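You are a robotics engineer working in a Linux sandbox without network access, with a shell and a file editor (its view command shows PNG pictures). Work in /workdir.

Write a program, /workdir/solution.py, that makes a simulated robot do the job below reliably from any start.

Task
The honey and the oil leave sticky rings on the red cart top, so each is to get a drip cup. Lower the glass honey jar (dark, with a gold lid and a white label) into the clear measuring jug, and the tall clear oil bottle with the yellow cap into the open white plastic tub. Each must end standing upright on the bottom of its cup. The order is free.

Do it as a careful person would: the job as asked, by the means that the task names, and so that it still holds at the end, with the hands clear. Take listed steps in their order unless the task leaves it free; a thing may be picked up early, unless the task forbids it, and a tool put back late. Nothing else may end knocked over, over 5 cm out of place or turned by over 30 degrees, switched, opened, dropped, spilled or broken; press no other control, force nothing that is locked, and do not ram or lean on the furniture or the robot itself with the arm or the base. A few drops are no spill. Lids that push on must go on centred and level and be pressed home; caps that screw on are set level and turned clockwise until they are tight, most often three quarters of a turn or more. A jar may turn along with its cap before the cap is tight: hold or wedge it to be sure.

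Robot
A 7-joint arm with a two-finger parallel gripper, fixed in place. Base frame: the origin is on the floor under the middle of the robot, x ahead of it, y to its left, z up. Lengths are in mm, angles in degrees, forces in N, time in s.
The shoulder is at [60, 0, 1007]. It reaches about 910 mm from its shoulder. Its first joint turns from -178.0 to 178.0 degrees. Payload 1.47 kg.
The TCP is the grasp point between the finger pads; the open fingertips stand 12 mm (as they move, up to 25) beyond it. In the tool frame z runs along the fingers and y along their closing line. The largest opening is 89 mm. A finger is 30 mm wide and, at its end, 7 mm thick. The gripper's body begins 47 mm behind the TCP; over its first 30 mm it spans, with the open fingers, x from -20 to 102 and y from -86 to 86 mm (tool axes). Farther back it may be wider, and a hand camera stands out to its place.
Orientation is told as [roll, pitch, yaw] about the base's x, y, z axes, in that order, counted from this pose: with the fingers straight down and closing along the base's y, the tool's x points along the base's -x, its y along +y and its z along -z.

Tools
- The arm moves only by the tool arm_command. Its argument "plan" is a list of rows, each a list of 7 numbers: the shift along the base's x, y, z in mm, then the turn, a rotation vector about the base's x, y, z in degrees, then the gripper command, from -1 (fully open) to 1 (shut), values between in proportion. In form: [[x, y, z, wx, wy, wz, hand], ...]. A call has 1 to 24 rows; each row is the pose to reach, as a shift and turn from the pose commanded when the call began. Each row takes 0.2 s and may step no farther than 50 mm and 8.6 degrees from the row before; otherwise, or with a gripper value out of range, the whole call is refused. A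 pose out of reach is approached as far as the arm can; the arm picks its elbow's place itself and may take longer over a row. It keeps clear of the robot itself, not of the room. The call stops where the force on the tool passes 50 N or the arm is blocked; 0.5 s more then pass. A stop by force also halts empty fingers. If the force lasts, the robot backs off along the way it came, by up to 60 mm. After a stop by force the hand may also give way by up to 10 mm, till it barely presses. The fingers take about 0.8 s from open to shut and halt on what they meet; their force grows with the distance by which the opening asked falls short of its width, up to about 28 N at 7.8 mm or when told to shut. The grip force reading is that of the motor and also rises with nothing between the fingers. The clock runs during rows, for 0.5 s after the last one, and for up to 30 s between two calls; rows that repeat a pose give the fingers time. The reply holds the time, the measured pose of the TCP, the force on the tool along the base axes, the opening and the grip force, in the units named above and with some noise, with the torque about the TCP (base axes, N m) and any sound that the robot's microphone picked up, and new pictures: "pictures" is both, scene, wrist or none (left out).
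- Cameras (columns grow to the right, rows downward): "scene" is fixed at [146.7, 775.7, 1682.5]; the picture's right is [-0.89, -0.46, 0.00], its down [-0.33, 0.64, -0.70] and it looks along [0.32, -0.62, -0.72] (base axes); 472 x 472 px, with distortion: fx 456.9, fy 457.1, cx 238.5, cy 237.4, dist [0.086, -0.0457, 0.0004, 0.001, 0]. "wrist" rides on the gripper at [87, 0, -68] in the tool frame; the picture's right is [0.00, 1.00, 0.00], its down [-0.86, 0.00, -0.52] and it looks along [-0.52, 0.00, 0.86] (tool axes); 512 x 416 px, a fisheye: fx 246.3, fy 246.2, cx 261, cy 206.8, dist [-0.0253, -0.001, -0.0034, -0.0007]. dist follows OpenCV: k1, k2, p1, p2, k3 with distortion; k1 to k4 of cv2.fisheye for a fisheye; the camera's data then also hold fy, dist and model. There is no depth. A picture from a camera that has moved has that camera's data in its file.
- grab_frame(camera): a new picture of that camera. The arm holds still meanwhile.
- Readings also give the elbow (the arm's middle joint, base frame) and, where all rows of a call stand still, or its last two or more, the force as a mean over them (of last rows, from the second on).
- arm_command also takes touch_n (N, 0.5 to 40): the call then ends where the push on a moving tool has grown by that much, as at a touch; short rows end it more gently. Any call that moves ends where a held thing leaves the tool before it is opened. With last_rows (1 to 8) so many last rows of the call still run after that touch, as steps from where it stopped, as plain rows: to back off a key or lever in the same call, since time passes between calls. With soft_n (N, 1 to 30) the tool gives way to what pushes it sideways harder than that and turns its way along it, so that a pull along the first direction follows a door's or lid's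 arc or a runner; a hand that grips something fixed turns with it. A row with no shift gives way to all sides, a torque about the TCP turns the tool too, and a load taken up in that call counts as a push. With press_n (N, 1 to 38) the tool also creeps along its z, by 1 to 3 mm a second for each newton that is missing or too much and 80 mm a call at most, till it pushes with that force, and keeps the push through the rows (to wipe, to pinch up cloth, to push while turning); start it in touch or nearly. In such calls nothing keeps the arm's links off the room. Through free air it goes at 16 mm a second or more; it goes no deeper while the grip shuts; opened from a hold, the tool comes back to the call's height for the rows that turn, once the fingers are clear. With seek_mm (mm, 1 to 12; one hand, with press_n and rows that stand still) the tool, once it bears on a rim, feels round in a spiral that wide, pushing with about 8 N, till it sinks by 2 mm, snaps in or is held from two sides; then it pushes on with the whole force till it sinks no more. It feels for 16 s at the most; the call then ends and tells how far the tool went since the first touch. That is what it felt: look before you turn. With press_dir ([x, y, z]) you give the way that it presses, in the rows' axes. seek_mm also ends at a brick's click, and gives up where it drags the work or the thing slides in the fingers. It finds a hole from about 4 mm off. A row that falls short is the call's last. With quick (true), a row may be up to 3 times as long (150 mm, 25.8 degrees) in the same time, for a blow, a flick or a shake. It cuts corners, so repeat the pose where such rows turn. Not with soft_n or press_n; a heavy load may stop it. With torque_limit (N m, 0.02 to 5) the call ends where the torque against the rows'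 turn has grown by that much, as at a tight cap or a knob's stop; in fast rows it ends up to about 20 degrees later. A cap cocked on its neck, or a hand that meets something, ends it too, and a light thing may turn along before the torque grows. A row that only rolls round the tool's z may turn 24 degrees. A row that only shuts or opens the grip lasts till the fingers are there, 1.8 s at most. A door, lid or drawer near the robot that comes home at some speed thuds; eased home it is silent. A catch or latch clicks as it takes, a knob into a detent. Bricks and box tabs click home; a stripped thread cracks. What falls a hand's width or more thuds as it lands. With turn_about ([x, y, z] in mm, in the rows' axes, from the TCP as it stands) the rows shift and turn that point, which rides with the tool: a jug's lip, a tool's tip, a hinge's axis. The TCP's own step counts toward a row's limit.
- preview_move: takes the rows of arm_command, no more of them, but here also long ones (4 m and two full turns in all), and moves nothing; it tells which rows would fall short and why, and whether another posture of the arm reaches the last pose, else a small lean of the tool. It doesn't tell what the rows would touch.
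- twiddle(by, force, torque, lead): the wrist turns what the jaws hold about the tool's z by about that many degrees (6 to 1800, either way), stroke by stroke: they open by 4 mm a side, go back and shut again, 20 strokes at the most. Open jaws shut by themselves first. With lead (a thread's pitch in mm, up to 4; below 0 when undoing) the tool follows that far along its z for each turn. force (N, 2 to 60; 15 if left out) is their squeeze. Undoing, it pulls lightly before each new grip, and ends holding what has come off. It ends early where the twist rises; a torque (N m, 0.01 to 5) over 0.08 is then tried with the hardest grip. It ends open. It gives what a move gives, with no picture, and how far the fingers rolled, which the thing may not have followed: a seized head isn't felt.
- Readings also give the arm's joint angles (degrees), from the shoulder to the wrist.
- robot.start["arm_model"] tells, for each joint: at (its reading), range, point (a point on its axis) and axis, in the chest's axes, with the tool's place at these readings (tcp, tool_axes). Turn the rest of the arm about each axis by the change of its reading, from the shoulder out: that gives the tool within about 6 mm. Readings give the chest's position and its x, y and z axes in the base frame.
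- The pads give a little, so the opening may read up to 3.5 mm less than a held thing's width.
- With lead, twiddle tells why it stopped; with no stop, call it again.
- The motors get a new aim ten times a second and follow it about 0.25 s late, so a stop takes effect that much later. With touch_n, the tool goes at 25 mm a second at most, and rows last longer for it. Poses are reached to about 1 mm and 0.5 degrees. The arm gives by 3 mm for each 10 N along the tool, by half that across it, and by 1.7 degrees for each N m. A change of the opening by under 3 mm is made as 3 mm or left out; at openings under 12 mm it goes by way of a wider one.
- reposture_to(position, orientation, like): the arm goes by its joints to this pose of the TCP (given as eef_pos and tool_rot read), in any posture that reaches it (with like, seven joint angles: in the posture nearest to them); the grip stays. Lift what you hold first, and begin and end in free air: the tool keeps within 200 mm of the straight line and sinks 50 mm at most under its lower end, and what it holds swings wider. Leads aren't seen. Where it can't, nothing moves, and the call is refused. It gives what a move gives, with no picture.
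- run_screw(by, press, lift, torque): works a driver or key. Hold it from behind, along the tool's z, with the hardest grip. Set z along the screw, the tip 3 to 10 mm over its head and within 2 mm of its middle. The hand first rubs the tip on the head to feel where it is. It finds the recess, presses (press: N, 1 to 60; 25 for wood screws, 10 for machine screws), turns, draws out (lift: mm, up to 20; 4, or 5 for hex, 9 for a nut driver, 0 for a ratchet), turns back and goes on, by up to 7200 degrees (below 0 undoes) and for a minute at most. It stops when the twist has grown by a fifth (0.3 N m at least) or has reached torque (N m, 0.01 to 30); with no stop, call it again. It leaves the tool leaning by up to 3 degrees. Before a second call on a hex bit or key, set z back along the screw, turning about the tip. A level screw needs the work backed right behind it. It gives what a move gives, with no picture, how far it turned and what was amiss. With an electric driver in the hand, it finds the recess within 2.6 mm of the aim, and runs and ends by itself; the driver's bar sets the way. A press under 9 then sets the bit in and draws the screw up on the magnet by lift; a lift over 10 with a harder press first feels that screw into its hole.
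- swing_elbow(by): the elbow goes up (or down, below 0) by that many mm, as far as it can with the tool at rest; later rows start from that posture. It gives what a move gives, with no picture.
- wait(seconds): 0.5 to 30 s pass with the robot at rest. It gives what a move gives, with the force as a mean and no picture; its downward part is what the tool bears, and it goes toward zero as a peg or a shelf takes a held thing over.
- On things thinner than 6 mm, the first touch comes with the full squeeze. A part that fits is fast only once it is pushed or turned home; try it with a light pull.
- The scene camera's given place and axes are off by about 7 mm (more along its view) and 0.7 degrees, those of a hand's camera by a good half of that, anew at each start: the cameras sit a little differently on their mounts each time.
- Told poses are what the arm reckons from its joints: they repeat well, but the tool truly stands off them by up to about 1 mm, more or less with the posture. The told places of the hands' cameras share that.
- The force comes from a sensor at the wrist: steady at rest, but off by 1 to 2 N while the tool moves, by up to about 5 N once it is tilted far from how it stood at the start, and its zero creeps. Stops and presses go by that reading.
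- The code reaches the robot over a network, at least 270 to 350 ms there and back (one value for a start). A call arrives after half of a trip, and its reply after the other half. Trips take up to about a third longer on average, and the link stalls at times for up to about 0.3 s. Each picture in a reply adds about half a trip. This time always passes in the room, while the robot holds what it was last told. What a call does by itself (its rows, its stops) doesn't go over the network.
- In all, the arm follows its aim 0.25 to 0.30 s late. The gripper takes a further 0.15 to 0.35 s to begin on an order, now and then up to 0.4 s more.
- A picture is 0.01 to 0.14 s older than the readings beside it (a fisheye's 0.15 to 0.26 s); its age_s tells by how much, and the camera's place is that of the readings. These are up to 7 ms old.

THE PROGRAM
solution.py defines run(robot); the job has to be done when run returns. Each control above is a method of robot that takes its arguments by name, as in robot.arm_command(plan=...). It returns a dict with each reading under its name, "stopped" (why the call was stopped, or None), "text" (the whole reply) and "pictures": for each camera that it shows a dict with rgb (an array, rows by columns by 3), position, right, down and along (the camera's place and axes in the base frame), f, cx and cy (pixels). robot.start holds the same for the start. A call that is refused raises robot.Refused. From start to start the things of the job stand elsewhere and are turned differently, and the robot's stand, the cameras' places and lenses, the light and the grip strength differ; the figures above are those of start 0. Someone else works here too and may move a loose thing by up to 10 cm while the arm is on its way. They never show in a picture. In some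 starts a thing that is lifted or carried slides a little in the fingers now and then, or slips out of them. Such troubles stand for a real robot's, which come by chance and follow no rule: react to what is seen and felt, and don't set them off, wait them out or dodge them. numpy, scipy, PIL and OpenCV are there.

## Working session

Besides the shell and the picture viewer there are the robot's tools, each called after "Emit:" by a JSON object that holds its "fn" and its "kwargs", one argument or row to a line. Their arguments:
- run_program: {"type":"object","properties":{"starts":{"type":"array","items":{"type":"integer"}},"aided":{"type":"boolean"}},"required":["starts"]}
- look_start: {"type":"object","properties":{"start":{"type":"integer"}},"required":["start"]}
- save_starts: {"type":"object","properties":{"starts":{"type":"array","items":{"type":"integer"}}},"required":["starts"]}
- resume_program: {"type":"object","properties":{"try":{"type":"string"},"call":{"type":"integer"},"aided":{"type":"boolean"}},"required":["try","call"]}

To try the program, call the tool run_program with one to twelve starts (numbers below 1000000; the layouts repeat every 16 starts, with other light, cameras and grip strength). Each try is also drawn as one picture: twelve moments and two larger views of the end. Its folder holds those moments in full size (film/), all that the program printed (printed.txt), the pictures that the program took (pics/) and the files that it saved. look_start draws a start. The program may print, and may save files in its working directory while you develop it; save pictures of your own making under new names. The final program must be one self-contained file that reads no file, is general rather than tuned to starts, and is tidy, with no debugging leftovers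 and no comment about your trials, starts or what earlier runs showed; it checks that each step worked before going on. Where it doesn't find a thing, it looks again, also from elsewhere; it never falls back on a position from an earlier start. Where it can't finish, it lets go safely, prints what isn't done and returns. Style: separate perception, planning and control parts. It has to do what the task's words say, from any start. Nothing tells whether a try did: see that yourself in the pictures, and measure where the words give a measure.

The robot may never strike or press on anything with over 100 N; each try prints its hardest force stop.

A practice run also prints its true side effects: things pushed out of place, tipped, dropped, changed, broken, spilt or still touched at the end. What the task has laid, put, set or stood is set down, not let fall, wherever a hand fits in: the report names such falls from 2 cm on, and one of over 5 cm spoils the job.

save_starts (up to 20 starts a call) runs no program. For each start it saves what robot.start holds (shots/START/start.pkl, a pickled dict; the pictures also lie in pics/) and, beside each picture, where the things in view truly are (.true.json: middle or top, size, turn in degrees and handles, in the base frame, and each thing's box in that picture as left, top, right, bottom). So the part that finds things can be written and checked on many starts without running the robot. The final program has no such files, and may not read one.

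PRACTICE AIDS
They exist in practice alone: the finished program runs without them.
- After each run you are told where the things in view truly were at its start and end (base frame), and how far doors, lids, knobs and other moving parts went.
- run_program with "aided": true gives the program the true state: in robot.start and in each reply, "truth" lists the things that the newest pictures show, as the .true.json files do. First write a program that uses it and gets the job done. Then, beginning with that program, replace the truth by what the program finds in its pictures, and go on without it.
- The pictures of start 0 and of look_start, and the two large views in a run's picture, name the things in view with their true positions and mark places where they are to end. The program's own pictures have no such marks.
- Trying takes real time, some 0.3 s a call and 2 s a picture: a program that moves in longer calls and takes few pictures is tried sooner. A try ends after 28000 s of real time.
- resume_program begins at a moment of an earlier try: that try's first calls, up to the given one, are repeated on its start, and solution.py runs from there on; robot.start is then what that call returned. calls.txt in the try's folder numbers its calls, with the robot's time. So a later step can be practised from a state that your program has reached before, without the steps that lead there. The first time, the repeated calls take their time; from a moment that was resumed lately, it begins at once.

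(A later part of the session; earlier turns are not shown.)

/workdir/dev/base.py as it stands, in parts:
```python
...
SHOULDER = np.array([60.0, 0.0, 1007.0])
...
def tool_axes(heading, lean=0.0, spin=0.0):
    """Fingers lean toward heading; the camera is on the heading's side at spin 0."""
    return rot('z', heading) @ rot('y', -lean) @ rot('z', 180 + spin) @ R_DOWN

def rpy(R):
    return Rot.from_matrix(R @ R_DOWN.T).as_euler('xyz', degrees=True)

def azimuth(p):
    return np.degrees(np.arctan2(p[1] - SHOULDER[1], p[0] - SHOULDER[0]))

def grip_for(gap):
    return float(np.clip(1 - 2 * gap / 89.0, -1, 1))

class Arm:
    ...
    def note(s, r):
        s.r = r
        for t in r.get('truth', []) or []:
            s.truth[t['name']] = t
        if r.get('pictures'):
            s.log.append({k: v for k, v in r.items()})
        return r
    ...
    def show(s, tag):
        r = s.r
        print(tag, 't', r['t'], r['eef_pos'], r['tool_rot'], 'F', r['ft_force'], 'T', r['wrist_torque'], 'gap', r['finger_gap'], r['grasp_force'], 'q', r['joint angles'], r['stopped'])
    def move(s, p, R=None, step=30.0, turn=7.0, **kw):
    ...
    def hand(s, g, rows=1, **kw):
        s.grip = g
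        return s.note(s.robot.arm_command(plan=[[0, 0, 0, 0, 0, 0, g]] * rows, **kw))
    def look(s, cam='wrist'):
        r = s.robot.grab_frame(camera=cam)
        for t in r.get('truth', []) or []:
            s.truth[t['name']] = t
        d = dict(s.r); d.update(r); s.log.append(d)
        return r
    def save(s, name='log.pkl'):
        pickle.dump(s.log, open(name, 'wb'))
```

```bash
cd /workdir; ls runs/003_start1 runs/003_start1/pics; head -c 6000 runs/003_start1/printed.txt; head -20 runs/003_start1/calls.txt
```

```text
runs/003_start1:
calls.txt
film
film.png
log.pkl
pics
printed.txt
solution.py

runs/003_start1/pics:
000_scene.json
000_scene.png
000_wrist.json
000_wrist.png
003_wrist.json
003_wrist.png
005_scene.json
005_scene.png
008_wrist.json
008_wrist.png
011_wrist.json
011_wrist.png
014_wrist.json
014_wrist.png
017_wrist.json
017_wrist.png
018_scene.json
018_scene.png
024_wrist.json
024_wrist.png
026_wrist.json
026_wrist.png
027_scene.json
027_scene.png
030_wrist.json
030_wrist.png
055_wrist.json
055_wrist.png
056_scene.json
056_scene.png
058_wrist.json
058_wrist.png
061_wrist.json
061_wrist.png
063_wrist.json
063_wrist.png
067_wrist.json
067_wrist.png
068_scene.json
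068_scene.png
/workdir/runs/003_start1 ['stopped', 'text', 't', 'eef_pos', 'tool_rot', 'ft_force', 'wrist_torque', 'finger_gap', 'grasp_force', 'joint angles', 'elbow', 'chest position', 'chest axes', 'truth', 'pictures', 'arm_model']
up t 0.9 [399.1, 233.9, 1280.1] [0.0, 0.0, 0.1] F [-0.1, 0.0, 0.3] T [0.01, -0.02, -0.01] gap 88.7 0.0 q [19.7, 3.8, 16.4, 58.0, -1.2, 118.3, -144.6] None
rep t 4.8 [349.4, 79.3, 1267.1] [-0.1, 19.9, -164.6] F [0.2, 0.5, 0.5] T [-0.08, 0.05, -0.03] gap 88.7 0.0 q [14.7, -38.4, 0.2, 105.6, 0.4, 92.9, -0.4] None
t: 4.8
eef_pos: [349.4, 79.3, 1267.1]
tool_rot: [-0.1, 19.9, -164.6]
ft_force: [0.2, 0.5, 0.5]
wrist_torque: [-0.08, 0.05, -0.03]
finger_gap: 88.7
grasp_force: 0.0
joint angles: [14.7, -38.4, 0.2, 105.6, 0.4, 92.9, -0.4]
elbow: [-76.0, -36.0, 1269.2]
chest position: [-0.1, -0.2, 1006.9]
chest axes: [[1.0, 0.0, 0.0], [0.0, 1.0, 0.0], [0.0, 0.0, 1.0]]
dict_keys(['stopped', 'text', 'taken', 'truth', 'pictures']) taken
{'stopped': None, 'text': 'would fall short: row 1 (row 1: the arm is stretched; short by 288.0 mm and 0.0 degrees; no clear posture reaches the last pose from here)', 'would fall short': 'row 1 (row 1: the arm is stretched; short by 288.0 mm and 0.0 degrees; no clear posture reaches the last pose from here)', 'truth': [{'name': 'honey jar', 'centre': [517.0, 11.0, 908.0], 'size': [70.0, 70.0, 96.0], 'yaw': 7.0, 'tilt': 0, 'foot_top_z': [860.0, 956.0]}, {'name': 'measuring jug', 'centre': [369.0, 85.0, 932.0], 'size': [173.0, 120.0, 145.0], 'yaw': -151.0, 'tilt': 0, 'foot_top_z': [860.0, 1005.0], 'handles': [[298.0, 47.0, 940.0]]}, {'name': 'sunflower oil bottle', 'centre': [355.0, 545.0, 993.0], 'size': [82.0, 82.0, 265.0], 'yaw': 10.0, 'tilt': 0, 'foot_top_z': [860.0, 1125.0]}, {'name': 'water tub', 'centre': [300.0, 352.0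, 910.0], 'size': [116.0, 113.0, 100.0], 'yaw': -41.0, 'tilt': 0, 'foot_top_z': [860.0, 960.0]}, {'name': 'lid', 'centre': [517.0, 11.0, 952.0], 'size': [60.0, 59.0, 14.0], 'yaw': 7.0, 'tilt': 0, 'foot_top_z': [945.0, 959.0]}, {'name': 'ladle', 'centre': [659.0, 137.0, 1046.0], 'size': [311.0, 72.0, 51.0], 'yaw': -95.0, 'tilt': 3, 'foot_top_z': [1015.0, 1077.0]}, {'name': 'thermostat dial', 'centre': [631.0, 87.0, 933.0], 'handles': [[628.0, 85.0, 933.0]], 'moves': 'turns', 'axis': [0.71, 0.71, 0.0], 'pivot': [640.0, 96.0, 933.0], 'now': 0.0, 'shut_open': [0.0, 240.0]}], 'pictures': {}}
over jar t 9.8 [517.2, 10.6, 1149.8] [-0.2, 0.1, -88.8] F [0.4, 0.0, 0.0] T [0.0, 0.06, -0.01] gap 88.7 0.2 q [26.2, -1.8, -24.3, 88.6, -0.6, 93.3, -89.3] None
over jar t 12.2 [517.1, 11.5, 1020.1] [0.1, 0.2, -88.4] F [0.1, -0.1, 0.7] T [0.01, 0.02, 0.0] gap 88.7 0.1 q [25.4, -4.5, -23.2, 112.7, -1.6, 71.3, -88.9] None
pre t 14.5 [517.1, 11.9, 1020.1] [0.2, -0.1, -88.4] F [0.2, -0.1, 0.3] T [0.02, 0.02, -0.01] gap 76.0 0.0 q [25.5, -4.6, -23.1, 112.9, -2.0, 71.2, -88.5] None
at jar t 16.2 [516.9, 10.9, 967.6] [0.2, -0.1, -88.4] F [-0.1, -0.1, 0.5] T [0.01, -0.02, 0.0] gap 76.0 0.0 q [24.9, -2.6, -23.1, 119.6, -1.2, 62.6, -89.2] None
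grip t 18.9 [516.8, 11.0, 968.1] [0.2, -0.1, -88.7] F [0.1, 0.1, 0.4] T [-0.01, -0.02, -0.03] gap 59.2 21.1 q [24.9, -2.6, -23.1, 119.6, -1.3, 62.7, -88.9] None
wait t 21.4 [516.8, 11.0, 968.1] [0.2, -0.1, -88.7] F [0.0, 0.1, 0.3] T [-0.01, -0.02, -0.03] gap 59.2 20.9 q [24.9, -2.6, -23.1, 119.6, -1.3, 62.7, -88.9] None
lift t 22.9 [516.0, 11.1, 990.0] [-0.1, 0.4, -88.7] F [0.0, 0.3, -5.0] T [-0.05, -0.01, -0.01] gap 59.2 20.2 q [24.7, -3.6, -23.0, 116.8, -1.1, 66.6, -89.0] None
wait t 24.2 [516.2, 11.2, 990.2] [-0.1, 0.4, -88.7] F [0.1, 0.2, -4.9] T [-0.04, 0.01, -0.01] gap 59.2 20.6 q [24.8, -3.6, -23.0, 116.8, -1.1, 66.6, -89.0] None
lift t 26.3 [517.2, 11.1, 1134.3] [-0.1, -0.1, -88.7] F [0.4, 0.2, -5.2] T [-0.03, 0.03, -0.01] gap 59.2 20.5 q [24.0, -2.8, -21.8, 92.3, -1.1, 90.3, -89.0] None
over jug t 29.5 [368.9, 84.7, 1135.2] [0.0, -0.3, -150.7] F [-0.2, -0.2, -5.0] T [-0.01, 0.03, 0.0] gap 58.8 20.3 q [23.9, -28.6, -5.9, 115.9, -2.9, 92.9, -10.7] None
in jug t 36.6 [369.0, 84.3, 1010.1] [0.1, -0.1, -150.9] F [0.1, -0.1, -4.7] T [0.02, 0.01, 0.0] gap 58.8 20.0 q [22.9, -31.0, -6.2, 138.2, -3.5, 72.8, -10.4] None
down t 40.6 [369.7, 85.3, 990.6] [0.3, 0.3, -151.0] F [-0.2, 0.0, -4.7] T [0.01, -0.02, 0.0] gap 58.8 19.7 q [22.8, -30.8, -6.1, 141.4, -3.6, 69.0, -10.2] None
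down t 43.1 [368.7, 85.2, 987.8] [-0.4, -0.1, -151.5] F [0.2, -0.1, -4.8] T [0.02, 0.03, 0.0] gap 58.8 20.4 q [22.7, -30.5, -6.4, 141.5, -3.1, 69.0, -10.2] None
down t 45.6 [368.8, 85.1, 985.5] [0.1, -0.2, -151.0] F [0.1, -0.1, -4.9] T [0.01, 0.01, 0.0] gap 58.5 19.4 q [22.8, -30.4, -6.2, 141.8, -3.5, 68.6, -10.3] None
down t 48.1 [368.7, 85.0, 984.0] [0.3, 0.3, -151.0] F [-0.1, 0.1, -4.9] T [-0.02, -0.03, 0.0] gap 58.5 19.7 q [22.7, -30.8, -6.2, 142.5, -3.6, 67.9, -10.3] None
down t 50.5 [369.7, 85.1, 982.2] [-0.4, -0.1, -151.0] F [0.0, -0.1, -4.8] T [0.01, -0.02, 0.01] gap 58.5 19.9 q [22.8, -30.1, -6.6, 142.1, -3.2, 68.0, -10.7] None
down t 53.0 [368.9, 84.8, 980.3] [0.0, -0.1, -150.7] F [0.0, -0.3, -4.8] T [0.04, -0.01, 0.0] gap 58.5 19.7 q [22.8, -30.2, -6.4, 142.6, -3.5, 67.7, -10.7] None
down t 55.5 [368.9, 84.8, 977.4] [0.1, 0.4, -151.2] F [0.0, -0.3, -4.9] T [0.05, 0.0, 0.0] gap 58.5 19.4 q [22.6, -30.6, -6.3, 143.4, -3.5, 66.7, -10.2] None
down t 57.9 [368.9, 84.8, 976.5] [0.0, -0.2, -150.7] F [0.1, 0.1, -4.3] T [-0.02, -0.02, 0.01] gap 58.5 20.0 q [22.7, -30.0, -6.4, 143.1, -3.5, 67.0, -10.7] None
down t 60.4 [369.2, 85.1, 975.4] [0.2, -0.2, -151.2] F [0.4, 1.3, 0.6] T [-0.12, 0.01, 0.01] gap 58.5 19.8 q [22.6, -29.9, -6.2, 143.1, -3.6, 66.9, -10.1] None
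down t 62.8 [369.7, 85.3, 975.3] [0.2, 0.5, -151.2] F [-0.8, 0.5, 7.3] T [-0.19, 0.01, -0.01] gap 58.5 19.6 q [22.6, -30.4, -6.2, 143.6, -3.5, 66.1, -10.2] None
open t 66.8 [369.7, 85.4, 976.5] [0.3, 0.2, -151.2] F [0.6, 0.3, 2.8] T [-0.02, 0.01, -0.01] gap 62.1 0.4 q [22.6, -30.2, -6.1, 143.2, -3.6, 66.7, -10.1] None
open t 68.8 [369.8, 85.5, 976.7] [0.3, 0.1, -151.2] F [0.3, 0.3, 3.6] T [-1 0.9 s arm_command
2 4.8 s reposture_to
3 5.2 s grab_frame
4 5.8 s grab_frame
5 6.3 s preview_move
6 9.8 s arm_command
7 10.2 s grab_frame
8 12.2 s arm_command
9 12.6 s grab_frame
10 14.5 s arm_command
11 16.2 s arm_command
12 16.6 s grab_frame
13 18.9 s arm_command
14 19.3 s grab_frame
15 19.9 s grab_frame
16 21.4 s wait
17 22.9 s arm_command
18 24.2 s wait
19 26.3 s arm_command
20 26.7 s grab_frame
```

View /workdir/runs/003_start1/film.png

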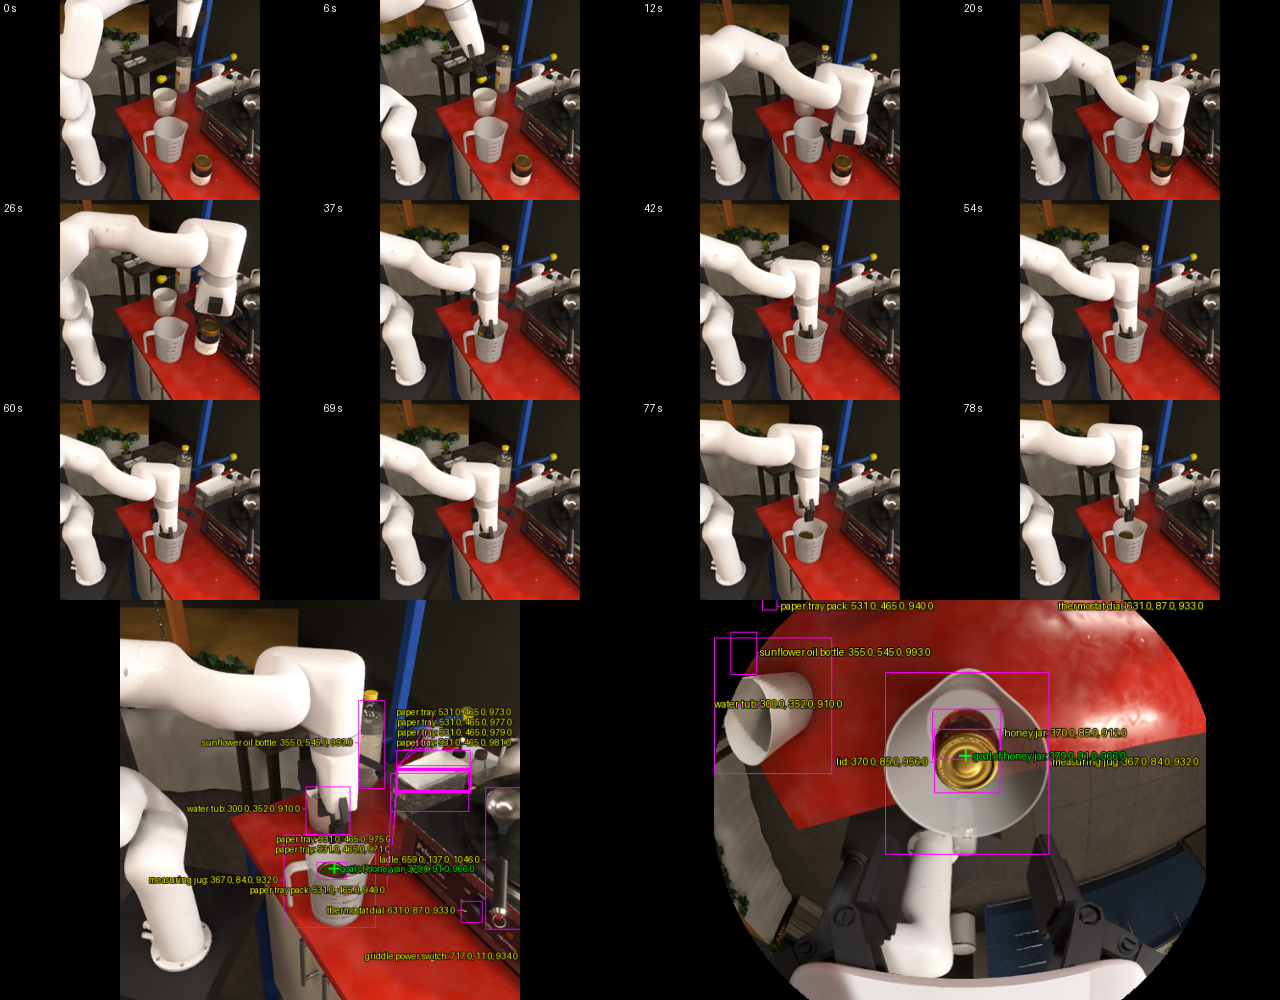

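```bash
cd /workdir; cat > dev/mont.py <<'EOF'
import sys, cv2, numpy as np, glob
def mont(files, out, cols=3, scale=1.0):
    ims=[]
    for f in files:
        im=cv2.imread(f) if isinstance(f,str) else f
        im=cv2.resize(im,None,fx=scale,fy=scale,interpolation=cv2.INTER_CUBIC if scale>=1 else cv2.INTER_AREA)
        if isinstance(f,str): cv2.putText(im,f.split('/')[-1][:-4],(5,18),0,0.55,(0,255,0),1)
        ims.append(im)
    H=max(i.shape[0] for i in ims);W=max(i.shape[1] for i in ims)
    ims=[cv2.copyMakeBorder(i,0,H-i.shape[0],0,W-i.shape[1],0) for i in ims]
    while len(ims)%cols: ims.append(np.zeros_like(ims[0]))
    cv2.imwrite(out,np.vstack([np.hstack(ims[i:i+cols]) for i in range(0,len(ims),cols)]))
if __name__=='__main__':
    mont(sys.argv[4:],sys.argv[1],int(sys.argv[2]),float(sys.argv[3]))
EOF
P=runs/003_start1/pics; python3 dev/mont.py w/a.png 3 1 $P/003_wrist.png $P/008_wrist.png $P/011_wrist.png $P/014_wrist.png $P/017_wrist.png $P/024_wrist.png $P/026_wrist.png $P/030_wrist.png $P/055_wrist.png
python3 - <<'EOF'
import cv2, numpy as np
P='/workdir/runs/003_start1/pics/'
a=cv2.imread(P+'056_scene.png')[150:390,170:350]; b=cv2.imread(P+'018_scene.png')[200:440,250:430]
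cv2.imwrite('/workdir/w/b.png',cv2.resize(np.hstack([a,b]),None,fx=3.5,fy=3.5,interpolation=cv2.INTER_CUBIC))
EOF
```

```text
(no output)
```

View /workdir/w/a.png

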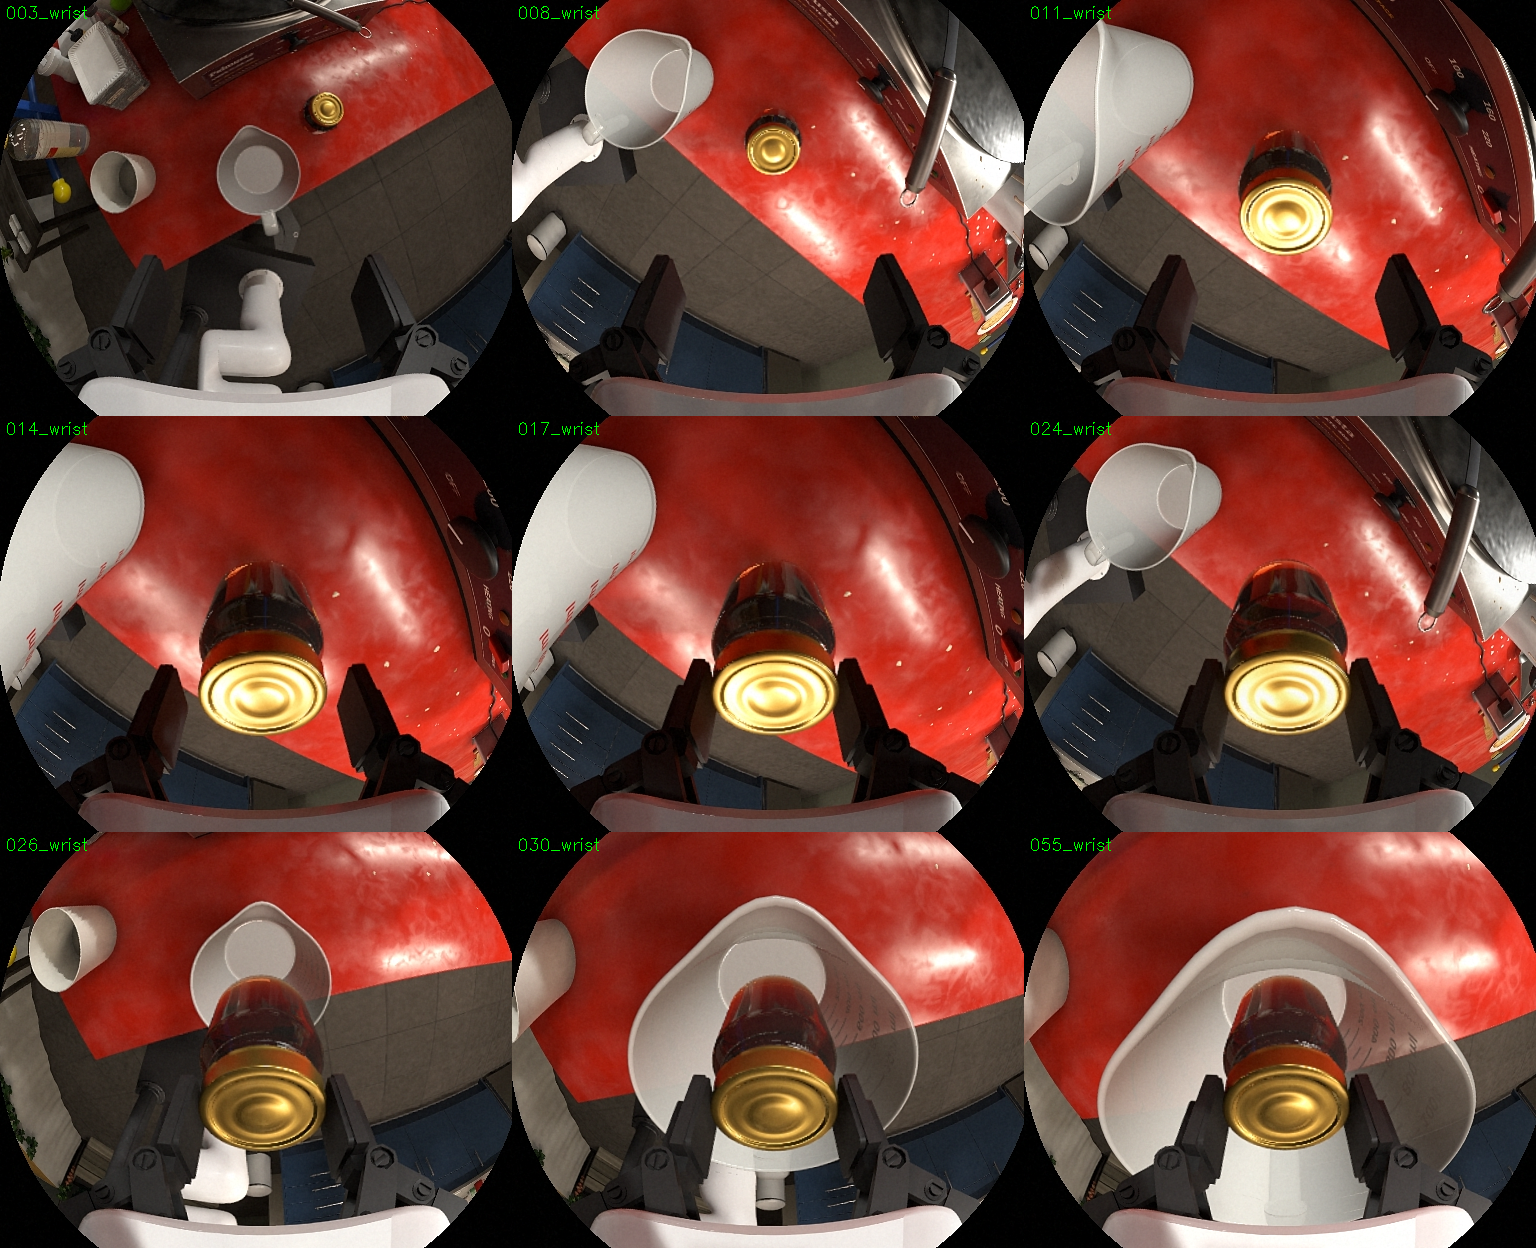

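View /workdir/w/b.png

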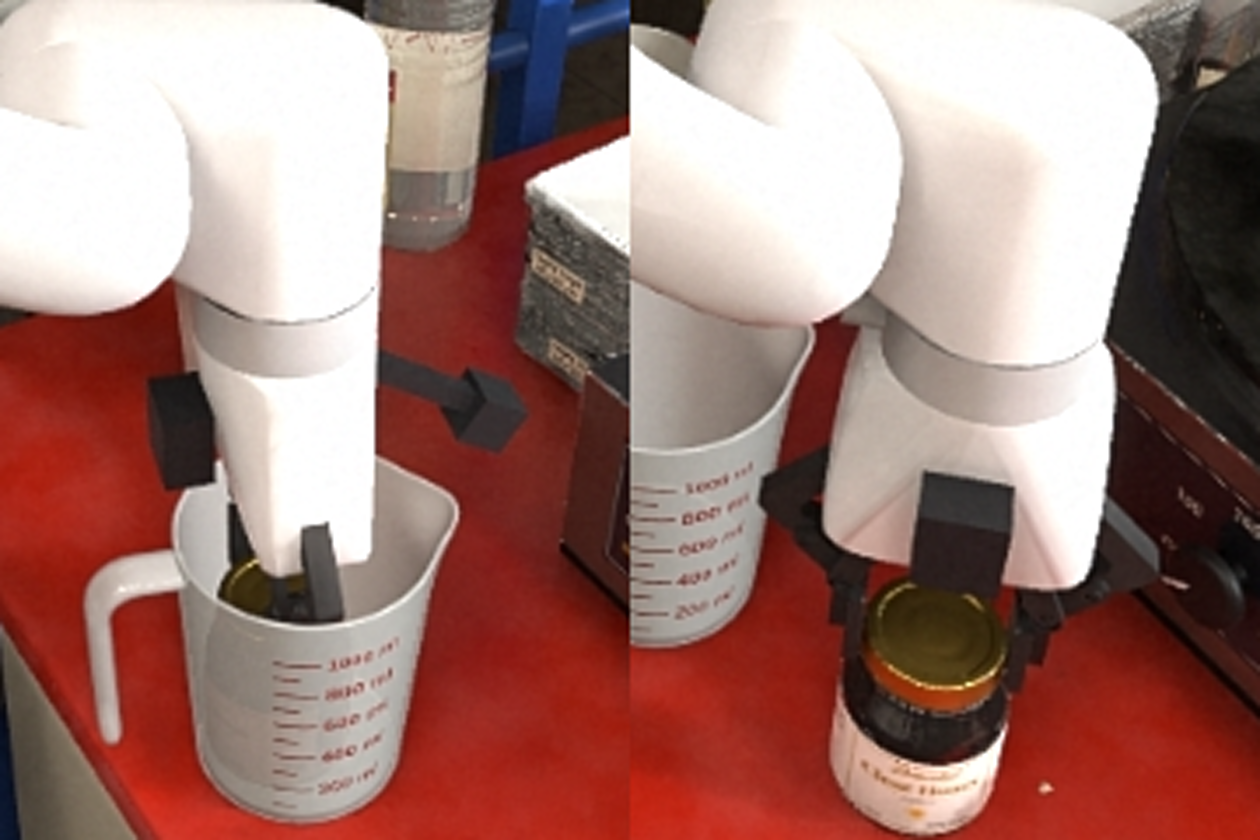

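```bash
cd /workdir/dev; cat > e2.py <<'EOF'
def run(robot):
    a = Arm(robot)
    T = a.truth
    jar = np.array(T['honey jar']['centre']); jug = np.array(T['measuring jug']['centre'])
    bot = np.array(T['sunflower oil bottle']['centre']); tub = np.array(T['water tub']['centre'])
    a.move([a.p[0], a.p[1], 1280])
    az = azimuth(jug)
    p = SHOULDER + [300 * np.cos(np.radians(az)), 300 * np.sin(np.radians(az)), 260]
    a.note(robot.reposture_to(position=list(p), orientation=list(rpy(tool_axes(az, 20))), like=[az, -20, 0, 100, 0, 80, 0]))
    hd = T['measuring jug']['yaw'] + 180
    u = np.array([np.cos(np.radians(hd)), np.sin(np.radians(hd))])
    for spin, off, gap in [(0, 0, 59), (0, 3, 59), (0, 0, 64), (90, 0, 59), (90, 3, 59), (90, 5, 59), (90, 7, 59), (90, 5, 64), (60, 3, 59)]:
        R = tool_axes(hd, 0, spin)
        a.grip = grip_for(gap)
        c = jug[:2] + off * u
        a.move([*c, 1060], R); a.move([*c, 990], R, step=15); a.move([*c, 985], R)
        a.move([*c, 960], R, step=1.1, touch_n=1.5); a.show(f'{spin} {off} {gap}')
        a.note(robot.wait(seconds=0.5)); a.show('   ')
        a.look()
        a.move([*c, 1060], R, step=15)
        a.look(); print(T['measuring jug'])
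        jug = np.array(T['measuring jug']['centre'])
    az = azimuth(bot); lean = 35
    R = tool_axes(az, lean)
    a.move([a.p[0], a.p[1], 1230])
    a.grip = grip_for(70)
    cap = np.array([bot[0], bot[1], 1122.0])
    a.move(cap - 130 * R[:, 2], R); a.show('pre'); a.look()
    a.move(cap - 70 * R[:, 2], R); a.show('pre'); a.look()
    a.move(cap - 16 * R[:, 2], R, step=12); a.show('at'); a.look(); a.look('scene')
    a.hand(1.0); a.show('grip'); a.look()
    g = a.p
    a.move(g + [0, 0, 20], R, step=8); a.note(robot.wait(seconds=0.5)); a.show('lift'); a.look()
    a.move(g + [0, 0, 125], R, step=20); a.show('lift'); a.look(); a.look('scene')
    R2 = tool_axes(azimuth(tub), lean)
    g2 = np.array([tub[0], tub[1], 1122.0]) - 16 * R2[:, 2]
    a.move((g + g2) / 2 + [0, 0, 125], R2, step=20); a.show('mid'); a.look()
    a.move(g2 + [0, 0, 125], R2, step=20); a.show('over'); a.look(); a.look('scene')
    a.move(g2 + [0, 0, 20], R2, step=15); a.show('in'); a.look()
    a.move(g2 + [0, 0, -5], R2, step=1.5, touch_n=3); a.show('down'); a.look(); a.look('scene')
    a.hand(grip_for(70)); a.show('open')
    a.move(a.p - 100 * R2[:, 2], R2); a.look(); a.look('scene')
    a.save()
EOF
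cat base.py e2.py > ../solution.py
```

```text
(no output)
```

Emit:
{"fn": "run_program", "kwargs": {
  "starts": [1],
  "aided": true
}}

```text
start 1: the program ran to its end; ended at 147 s after 104 calls; force stops 1, the hardest at 65 N; side effects: none; picture: runs/004_start1/film.png
truly, at the start (base frame, mm): honey jar middle [517.0, 11.0, 908.0], turned 7.0 degrees; measuring jug middle [369.0, 85.0, 932.0], turned -151.0 degrees; sunflower oil bottle middle [355.0, 545.0, 993.0], turned 10.0 degrees; water tub middle [300.0, 352.0, 910.0], turned -41.0 degrees; yellow oil cap middle [355.0, 545.0, 1122.0], turned 10.0 degrees; ladle middle [659.0, 137.0, 1046.0], turned -95.0 degrees; paper tray middle [531.0, 465.0, 981.0], turned -41.0 degrees; paper tray middle [531.0, 465.0, 979.0], turned -41.0 degrees; paper tray middle [531.0, 465.0, 977.0], turned -41.0 degrees; paper tray middle [531.0, 465.0, 975.0], turned -41.0 degrees; paper tray middle [531.0, 465.0, 973.0], turned -41.0 degrees; paper tray middle [531.0, 465.0, 971.0], turned -41.0 degrees; lid middle [517.0, 11.0, 952.0], turned 7.0 degrees; paper tray pack middle [531.0, 465.0, 940.0], turned -41.0 degrees; thermostat dial middle [631.0, 87.0, 933.0], turned to 0.0 degrees (shut 0.0, open 240.0)
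truly, at the end (base frame, mm): honey jar middle [517.0, 11.0, 908.0], turned 7.0 degrees; measuring jug middle [361.0, 79.0, 932.0], turned -152.0 degrees; sunflower oil bottle middle [356.0, 547.0, 993.0], turned 11.0 degrees; water tub middle [300.0, 352.0, 910.0], turned -41.0 degrees; yellow oil cap middle [356.0, 547.0, 1122.0], turned 11.0 degrees; paper tray middle [531.0, 465.0, 981.0], turned -41.0 degrees; paper tray middle [531.0, 465.0, 979.0], turned -41.0 degrees; paper tray middle [531.0, 465.0, 977.0], turned -41.0 degrees; paper tray middle [531.0, 465.0, 975.0], turned -41.0 degrees; paper tray middle [531.0, 465.0, 973.0], turned -41.0 degrees; paper tray middle [531.0, 465.0, 971.0], turned -41.0 degrees; paper tray pack middle [531.0, 465.0, 940.0], turned -41.0 degrees
truly, parts that move: thermostat dial turns from 0 (shut) to 240 (open) degrees: 0 at the start, 0 to 0 on the way, 0 at the end; griddle power switch turns from -14 (shut) to 14 (open) degrees: -14 at the start, -14 to -14 on the way, -14 at the end
 59 t 102.2 [364.9, 82.0, 984.3] [-0.2, 0.3, -91.0] F [0.6, 0.3, 0.6] T [-0.04, 0.05, 0.0] gap 58.8 0.0 q [26.7, -31.7, -10.1, 142.6, -5.3, 68.9, -69.0] stopped in row 3: the force on the tool changed by as much as was asked; the commanded pose now lies on the row's line, as far along as the tool got
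    t 103.6 [364.8, 82.0, 984.3] [-0.2, 0.2, -91.0] F [0.4, 0.0, 0.4] T [-0.01, 0.02, 0.0] gap 58.8 0.1 q [26.7, -31.7, -10.1, 142.6, -5.3, 68.9, -69.0] None
{'name': 'measuring jug', 'centre': [361.0, 79.0, 932.0], 'size': [173.0, 120.0, 145.0], 'yaw': -152.0, 'tilt': 0, 'foot_top_z': [860.0, 1005.0], 'handles': [[290.0, 41.0, 940.0]]}
pre t 112.6 [319.8, 480.2, 1229.6] [-0.3, 35.0, -118.8] F [0.0, -0.3, 0.3] T [0.03, -0.01, 0.01] gap 69.5 0.0 q [31.4, -11.3, 26.2, 98.9, 8.1, 56.4, -5.0] None
pre t 114.8 [335.9, 508.9, 1178.0] [0.1, 35.1, -118.5] F [-0.1, -0.2, 0.2] T [0.01, -0.02, 0.0] gap 69.5 0.0 q [31.4, -6.1, 28.3, 102.8, 4.6, 47.5, -3.0] None
at t 117.3 [350.5, 537.2, 1135.6] [0.1, 35.1, -118.0] F [-0.2, -0.2, 0.4] T [0.0, -0.02, 0.0] gap 69.5 0.0 q [31.9, 0.7, 29.8, 103.1, -0.3, 41.2, -0.2] None
grip t 120.1 [350.7, 537.0, 1135.7] [0.0, 35.1, -118.1] F [0.0, -0.5, 0.5] T [-0.02, 0.0, 0.02] gap 32.0 20.6 q [31.9, 0.7, 29.8, 103.1, -0.2, 41.2, -0.2] None
lift t 123.5 [350.8, 536.6, 1154.5] [0.1, 34.7, -118.5] F [-0.3, -0.1, -9.2] T [-0.1, -0.01, -0.03] gap 32.0 21.1 q [32.0, 0.9, 29.8, 99.6, -0.8, 45.0, 0.6] None
lift t 126.3 [349.9, 537.4, 1261.0] [0.1, 35.3, -118.4] F [-0.3, -0.1, 0.7] T [-0.04, -0.01, -0.02] gap 0.0 17.0 q [33.6, 5.8, 30.7, 77.0, -4.6, 62.8, 2.6] stopped in row 6: the held thing left the tool; the commanded pose is now the measured one
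mid t 129.8 [323.4, 440.8, 1260.7] [0.1, 35.2, -124.3] F [-0.5, 0.1, 0.6] T [-0.04, -0.04, -0.05] gap 0.0 17.0 q [29.7, -16.2, 24.3, 98.0, 7.7, 61.7, -1.9] None
over t 132.4 [294.4, 344.1, 1259.2] [-0.3, 34.9, -124.4] F [-0.1, -0.1, 0.1] T [0.0, -0.02, 0.0] gap 0.0 17.0 q [32.1, -33.7, 14.3, 111.9, 14.5, 66.6, -10.8] None
in t 135.9 [294.4, 344.7, 1155.7] [0.2, 35.1, -124.2] F [-0.2, 0.0, 0.2] T [-0.02, -0.02, -0.02] gap 0.0 17.1 q [33.9, -39.1, 15.7, 132.6, 17.3, 51.0, -13.3] None
down t 140.9 [295.3, 344.7, 1130.2] [0.1, 35.1, -124.2] F [0.0, 0.2, 0.1] T [-0.03, -0.01, -0.01] gap 0.0 16.9 q [34.4, -39.4, 16.2, 137.0, 18.2, 47.0, -13.9] None
open t 144.2 [295.3, 344.6, 1130.2] [-0.2, 34.8, -124.4] F [0.0, 0.1, 0.2] T [-0.03, 0.0, -0.01] gap 70.0 0.1 q [34.4, -39.2, 16.0, 136.7, 18.2, 47.5, -13.9] None
```

```bash
cd /workdir; cut -c1-200 runs/004_start1/printed.txt | head -30; ls runs/004_start1/pics/*.png | tail -16; python3 dev/mont.py w/a.png 4 0.8 $(ls runs/004_start1/pics/*.png | tail -16 | head -12)
```

```text
0 0 59 t 13.1 [369.6, 85.8, 976.8] [0.2, -0.3, -151.0] F [0.1, -0.1, 0.4] T [0.0, 0.0, 0.0] gap 58.8 0.0 q [17.7, -29.6, -1.8, 142.9, -1.2, 67.0, -12.5] stopped in row 11: the force on the tool change
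    t 14.5 [369.6, 85.9, 977.0] [0.2, -0.2, -151.0] F [-0.1, 0.1, 0.0] T [-0.03, -0.03, 0.0] gap 58.8 0.0 q [17.6, -29.7, -1.7, 142.9, -1.2, 67.0, -12.4] None
{'name': 'measuring jug', 'centre': [369.0, 85.0, 932.0], 'size': [173.0, 120.0, 145.0], 'yaw': -151.0, 'tilt': 0, 'foot_top_z': [860.0, 1005.0], 'handles': [[298.0, 47.0, 940.0]]}
0 3 59 t 24.9 [372.0, 86.8, 975.8] [0.2, -0.1, -151.0] F [-0.2, -0.1, 0.5] T [0.01, 0.0, 0.0] gap 58.8 0.0 q [17.3, -29.2, -1.4, 142.7, -1.0, 66.5, -12.6] stopped in row 11: the force on the tool chan
    t 26.3 [372.0, 86.8, 975.8] [0.2, -0.1, -151.0] F [0.1, 0.0, 0.3] T [-0.01, 0.01, 0.0] gap 58.8 0.1 q [17.3, -29.2, -1.4, 142.7, -1.0, 66.5, -12.5] None
{'name': 'measuring jug', 'centre': [369.0, 85.0, 932.0], 'size': [173.0, 120.0, 145.0], 'yaw': -151.0, 'tilt': 0, 'foot_top_z': [860.0, 1005.0], 'handles': [[298.0, 47.0, 940.0]]}
0 0 64 t 36.7 [369.2, 85.0, 978.1] [0.2, 0.0, -151.0] F [0.5, 0.4, 0.5] T [-0.03, 0.03, 0.0] gap 63.6 0.1 q [16.9, -30.0, -1.2, 143.0, -0.9, 67.0, -12.8] stopped in row 9: the force on the tool change
    t 38.0 [369.2, 85.1, 978.1] [0.2, 0.0, -151.0] F [0.5, 0.3, 0.1] T [0.0, 0.04, -0.01] gap 63.6 0.1 q [16.9, -30.1, -1.2, 143.0, -0.9, 67.0, -12.8] None
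{'name': 'measuring jug', 'centre': [368.0, 85.0, 932.0], 'size': [173.0, 120.0, 145.0], 'yaw': -152.0, 'tilt': 0, 'foot_top_z': [860.0, 1005.0], 'handles': [[298.0, 46.0, 940.0]]}
90 0 59 t 49.0 [372.5, 87.0, 1014.4] [-1.8, -0.1, -61.0] F [-0.1, 0.4, 0.0] T [-0.06, -0.02, 0.0] gap 58.8 0.1 q [35.9, -30.0, -16.3, 135.5, -8.7, 75.5, -94.8] stopped in row 2: the force on the tool 
    t 50.4 [372.5, 87.0, 1014.4] [-1.8, -0.1, -61.0] F [0.0, 0.4, 0.1] T [-0.06, 0.0, 0.0] gap 58.8 0.0 q [35.9, -30.0, -16.3, 135.5, -8.7, 75.5, -94.8] None
{'name': 'measuring jug', 'centre': [367.0, 84.0, 932.0], 'size': [173.0, 120.0, 145.0], 'yaw': -151.0, 'tilt': 0, 'foot_top_z': [860.0, 1005.0], 'handles': [[297.0, 46.0, 940.0]]}
90 3 59 t 58.7 [369.5, 85.3, 984.2] [0.2, -0.2, -61.0] F [-0.2, -0.4, 0.0] T [0.05, -0.02, 0.0] gap 58.8 0.1 q [35.0, -31.8, -16.6, 142.0, -9.4, 68.7, -94.8] stopped in row 3: the force on the tool ch
    t 60.1 [369.6, 85.4, 984.7] [0.3, -0.2, -61.0] F [-0.2, 0.0, 0.2] T [0.0, -0.03, 0.0] gap 58.8 0.2 q [35.0, -31.8, -16.6, 142.0, -9.4, 68.7, -94.8] None
{'name': 'measuring jug', 'centre': [365.0, 82.0, 932.0], 'size': [173.0, 120.0, 145.0], 'yaw': -152.0, 'tilt': 0, 'foot_top_z': [860.0, 1005.0], 'handles': [[294.0, 44.0, 940.0]]}
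90 5 59 t 68.8 [369.7, 84.1, 984.1] [0.1, -0.2, -60.9] F [0.1, 0.2, 0.3] T [-0.03, 0.0, 0.0] gap 58.8 0.2 q [34.6, -31.7, -16.4, 142.0, -9.3, 68.8, -95.1] stopped in row 3: the force on the tool chang
    t 70.2 [369.7, 84.2, 984.2] [0.1, -0.2, -60.9] F [0.0, 0.2, 0.3] T [-0.02, 0.0, 0.0] gap 58.8 0.0 q [34.6, -31.7, -16.4, 142.0, -9.3, 68.8, -95.1] None
{'name': 'measuring jug', 'centre': [365.0, 82.0, 932.0], 'size': [173.0, 120.0, 145.0], 'yaw': -152.0, 'tilt': 0, 'foot_top_z': [860.0, 1005.0], 'handles': [[294.0, 44.0, 940.0]]}
90 7 59 t 80.0 [371.2, 85.8, 980.7] [0.1, -0.2, -60.6] F [0.5, 0.4, 0.4] T [-0.04, 0.02, 0.0] gap 58.5 0.1 q [34.4, -31.1, -16.2, 142.2, -9.1, 68.0, -95.6] stopped in row 7: the force on the tool chan
    t 81.4 [371.2, 85.8, 980.8] [0.2, -0.2, -60.6] F [0.4, 0.3, 0.3] T [-0.04, 0.02, 0.0] gap 58.8 0.0 q [34.4, -31.1, -16.2, 142.2, -9.1, 67.9, -95.6] None
{'name': 'measuring jug', 'centre': [365.0, 82.0, 932.0], 'size': [173.0, 120.0, 145.0], 'yaw': -152.0, 'tilt': 0, 'foot_top_z': [860.0, 1005.0], 'handles': [[294.0, 44.0, 940.0]]}
90 5 64 t 91.2 [369.5, 84.2, 982.5] [0.1, -0.2, -61.1] F [0.6, 0.0, 0.1] T [0.02, 0.04, 0.0] gap 63.6 0.1 q [33.8, -31.5, -15.8, 142.3, -9.0, 68.4, -95.3] stopped in row 5: the force on the tool chang
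    t 92.6 [369.4, 84.2, 982.5] [0.1, -0.2, -61.1] F [0.6, 0.2, 0.2] T [0.0, 0.05, 0.0] gap 63.6 0.1 q [33.8, -31.5, -15.8, 142.3, -9.0, 68.4, -95.3] None
{'name': 'measuring jug', 'centre': [362.0, 80.0, 932.0], 'size': [173.0, 120.0, 145.0], 'yaw': -152.0, 'tilt': 0, 'foot_top_z': [860.0, 1005.0], 'handles': [[291.0, 42.0, 940.0]]}
60 3 59 t 102.2 [364.9, 82.0, 984.3] [-0.2, 0.3, -91.0] F [0.6, 0.3, 0.6] T [-0.04, 0.05, 0.0] gap 58.8 0.0 q [26.7, -31.7, -10.1, 142.6, -5.3, 68.9, -69.0] stopped in row 3: the force on the tool cha
    t 103.6 [364.8, 82.0, 984.3] [-0.2, 0.2, -91.0] F [0.4, 0.0, 0.4] T [-0.01, 0.02, 0.0] gap 58.8 0.1 q [26.7, -31.7, -10.1, 142.6, -5.3, 68.9, -69.0] None
{'name': 'measuring jug', 'centre': [361.0, 79.0, 932.0], 'size': [173.0, 120.0, 145.0], 'yaw': -152.0, 'tilt': 0, 'foot_top_z': [860.0, 1005.0], 'handles': [[290.0, 41.0, 940.0]]}
pre t 112.6 [319.8, 480.2, 1229.6] [-0.3, 35.0, -118.8] F [0.0, -0.3, 0.3] T [0.03, -0.01, 0.01] gap 69.5 0.0 q [31.4, -11.3, 26.2, 98.9, 8.1, 56.4, -5.0] None
pre t 114.8 [335.9, 508.9, 1178.0] [0.1, 35.1, -118.5] F [-0.1, -0.2, 0.2] T [0.01, -0.02, 0.0] gap 69.5 0.0 q [31.4, -6.1, 28.3, 102.8, 4.6, 47.5, -3.0] None
at t 117.3 [350.5, 537.2, 1135.6] [0.1, 35.1, -118.0] F [-0.2, -0.2, 0.4] T [0.0, -0.02, 0.0] gap 69.5 0.0 q [31.9, 0.7, 29.8, 103.1, -0.3, 41.2, -0.2] None
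runs/004_start1/pics/095_wrist.png
runs/004_start1/pics/097_wrist.png
runs/004_start1/pics/099_wrist.png
runs/004_start1/pics/100_scene.png
runs/004_start1/pics/102_wrist.png
runs/004_start1/pics/105_wrist.png
runs/004_start1/pics/108_wrist.png
runs/004_start1/pics/109_scene.png
runs/004_start1/pics/111_wrist.png
runs/004_start1/pics/113_wrist.png
runs/004_start1/pics/114_scene.png
runs/004_start1/pics/116_wrist.png
runs/004_start1/pics/119_wrist.png
runs/004_start1/pics/120_scene.png
runs/004_start1/pics/123_wrist.png
runs/004_start1/pics/124_scene.png
```

View /workdir/w/a.png

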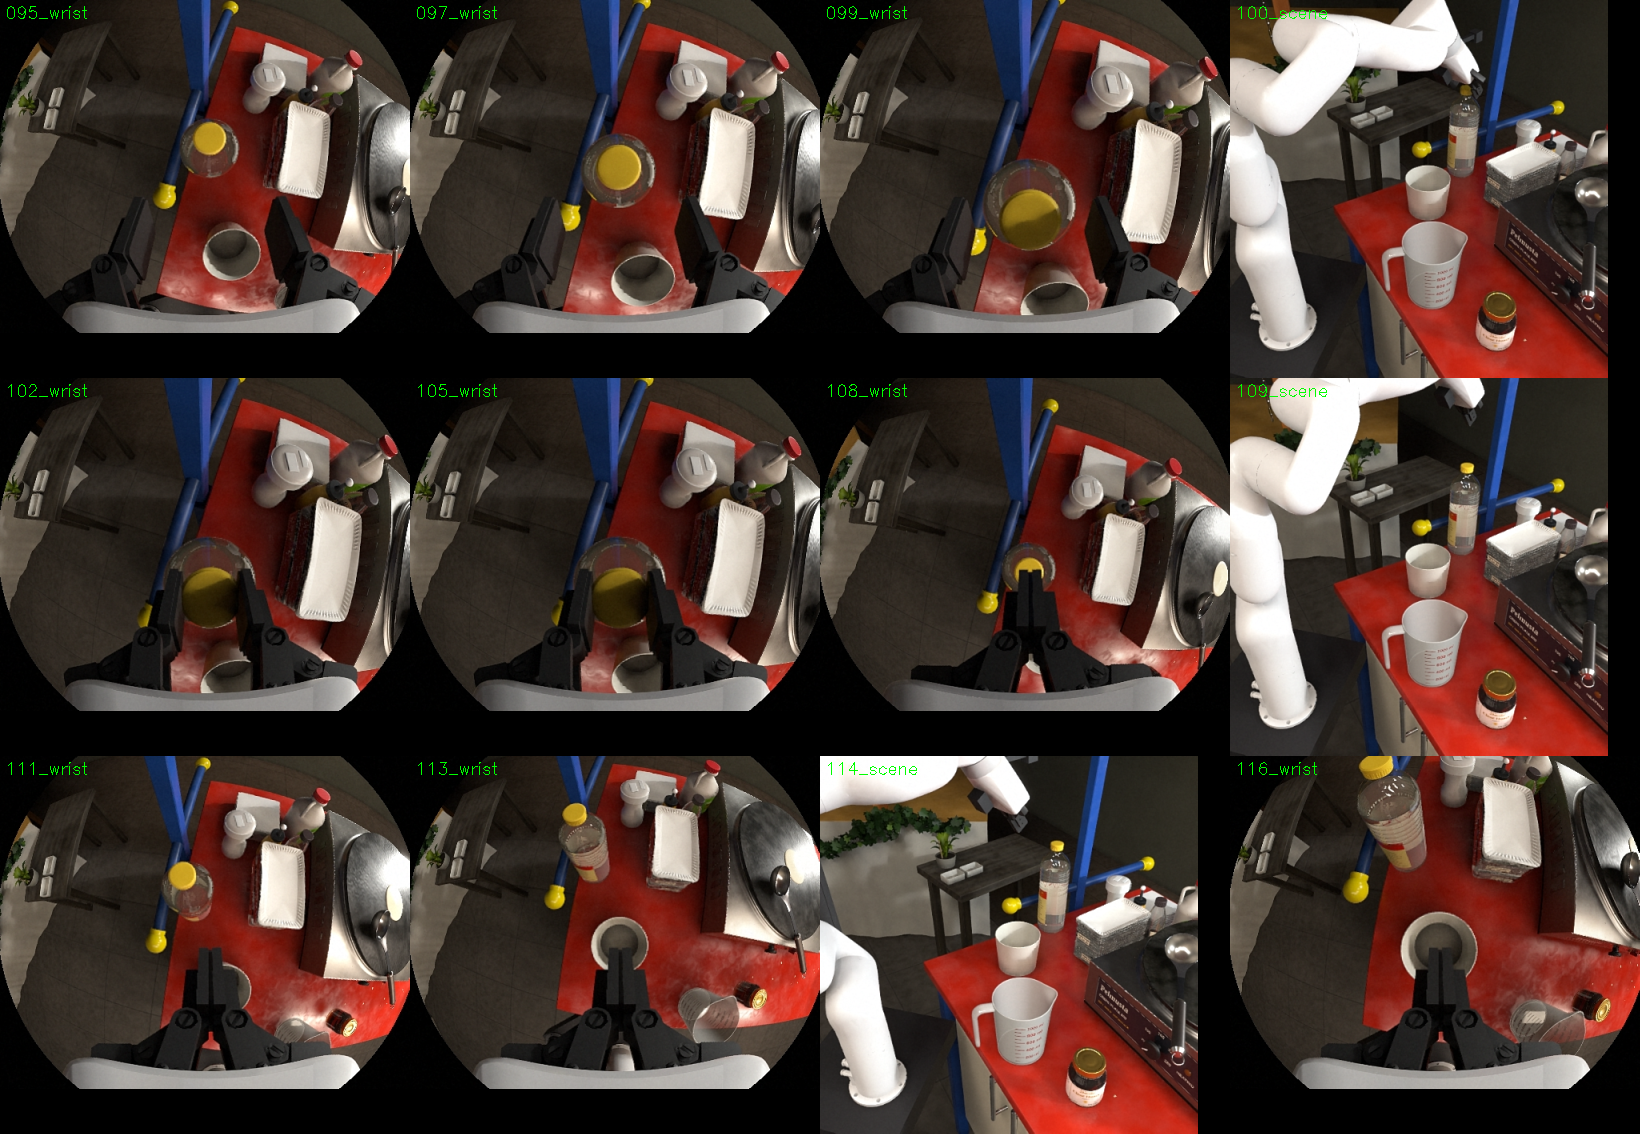

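```bash
cd /workdir/dev; cat > cam.py <<'EOF'
import numpy as np, cv2, pickle
def project(c, P):
    P = np.asarray(P, float)
    d = P - np.asarray(c['position'])
    x, y, z = d @ np.asarray(c['right']), d @ np.asarray(c['down']), d @ np.asarray(c['along'])
    k = c['dist']
    if c['model'] == 'fisheye':
        r = np.hypot(x, y) + 1e-9; t = np.arctan2(r, z); t2 = t * t
        s = t * (1 + t2 * (k[0] + t2 * (k[1] + t2 * (k[2] + t2 * k[3])))) / r
        u, v = x * s, y * s
    else:
        x, y = x / z, y / z; r2 = x * x + y * y
        s = 1 + r2 * (k[0] + r2 * (k[1] + r2 * k[4]))
        u = x * s + 2 * k[2] * x * y + k[3] * (r2 + 2 * x * x); v = y * s + k[2] * (r2 + 2 * y * y) + 2 * k[3] * x * y
    return np.stack([c['f'] * u + c['cx'], c['fy'] * v + c['cy']], -1)
def rectify(c, centre, z, half, res, yaw=0):
    g = np.arange(-half, half + 1e-6, res)
    X, Y = np.meshgrid(g, -g)
    a = np.radians(yaw)
    P = np.stack([centre[0] + X * np.cos(a) - Y * np.sin(a), centre[1] + X * np.sin(a) + Y * np.cos(a), np.full_like(X, z)], -1)
    uv = project(c, P).astype(np.float32)
    return cv2.remap(c['rgb'], uv[..., 0], uv[..., 1], cv2.INTER_CUBIC)
EOF
python3 - <<'EOF'
import sys; sys.path.insert(0,'/workdir/dev')
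from cam import *; from mont import mont
L=pickle.load(open('/workdir/runs/004_start1/log.pkl','rb'))
ims=[]
for i in [0,2,4,8,10,18]:
    r=L[i]; c=r['pictures']['wrist']; j=[t for t in r['truth'] if t['name']=='measuring jug'][0]
    im=rectify(c,j['centre'],1005,120,0.5,j['yaw'])[:,:,::-1].copy()
    cv2.circle(im,(240,240),120,(0,255,0),1); cv2.circle(im,(240,240),2,(0,255,0),1)
    ims.append(im); print(r['eef_pos'],r['tool_rot'])
mont(ims,'/workdir/w/a.png',3,1)
EOF
cat /workdir/runs/004_start1/calls.txt | sed -n '28,40p;78,95p'
```

```text
[399.1, 234.2, 1261.7] [0.0, 0.0, 0.1]
[368.8, 85.1, 1060.0] [-0.2, 0.1, -151.0]
[371.0, 86.3, 1060.0] [-0.2, 0.4, -151.0]
[367.9, 84.6, 1059.8] [0.0, 0.0, -61.0]
[369.4, 85.9, 1059.6] [-0.2, 0.0, -61.0]
[364.3, 81.7, 1059.5] [0.0, -0.2, -91.0]
28 46.5 s arm_command
29 47.7 s arm_command
30 49.0 s arm_command
31 50.4 s wait
32 50.7 s grab_frame
33 52.5 s arm_command
34 53.0 s grab_frame
35 54.2 s arm_command
36 56.1 s arm_command
37 57.2 s arm_command
38 58.7 s arm_command
39 60.1 s wait
40 60.5 s grab_frame
78 114.8 s arm_command
79 115.2 s grab_frame
80 117.3 s arm_command
81 117.7 s grab_frame
82 118.2 s grab_frame
83 120.1 s arm_command
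84 120.5 s grab_frame
85 122.1 s arm_command
86 123.5 s wait
87 123.9 s grab_frame
88 126.3 s arm_command
89 126.7 s grab_frame
90 127.3 s grab_frame
91 129.8 s arm_command
92 130.1 s grab_frame
93 132.4 s arm_command
94 132.8 s grab_frame
95 133.3 s grab_frame
```

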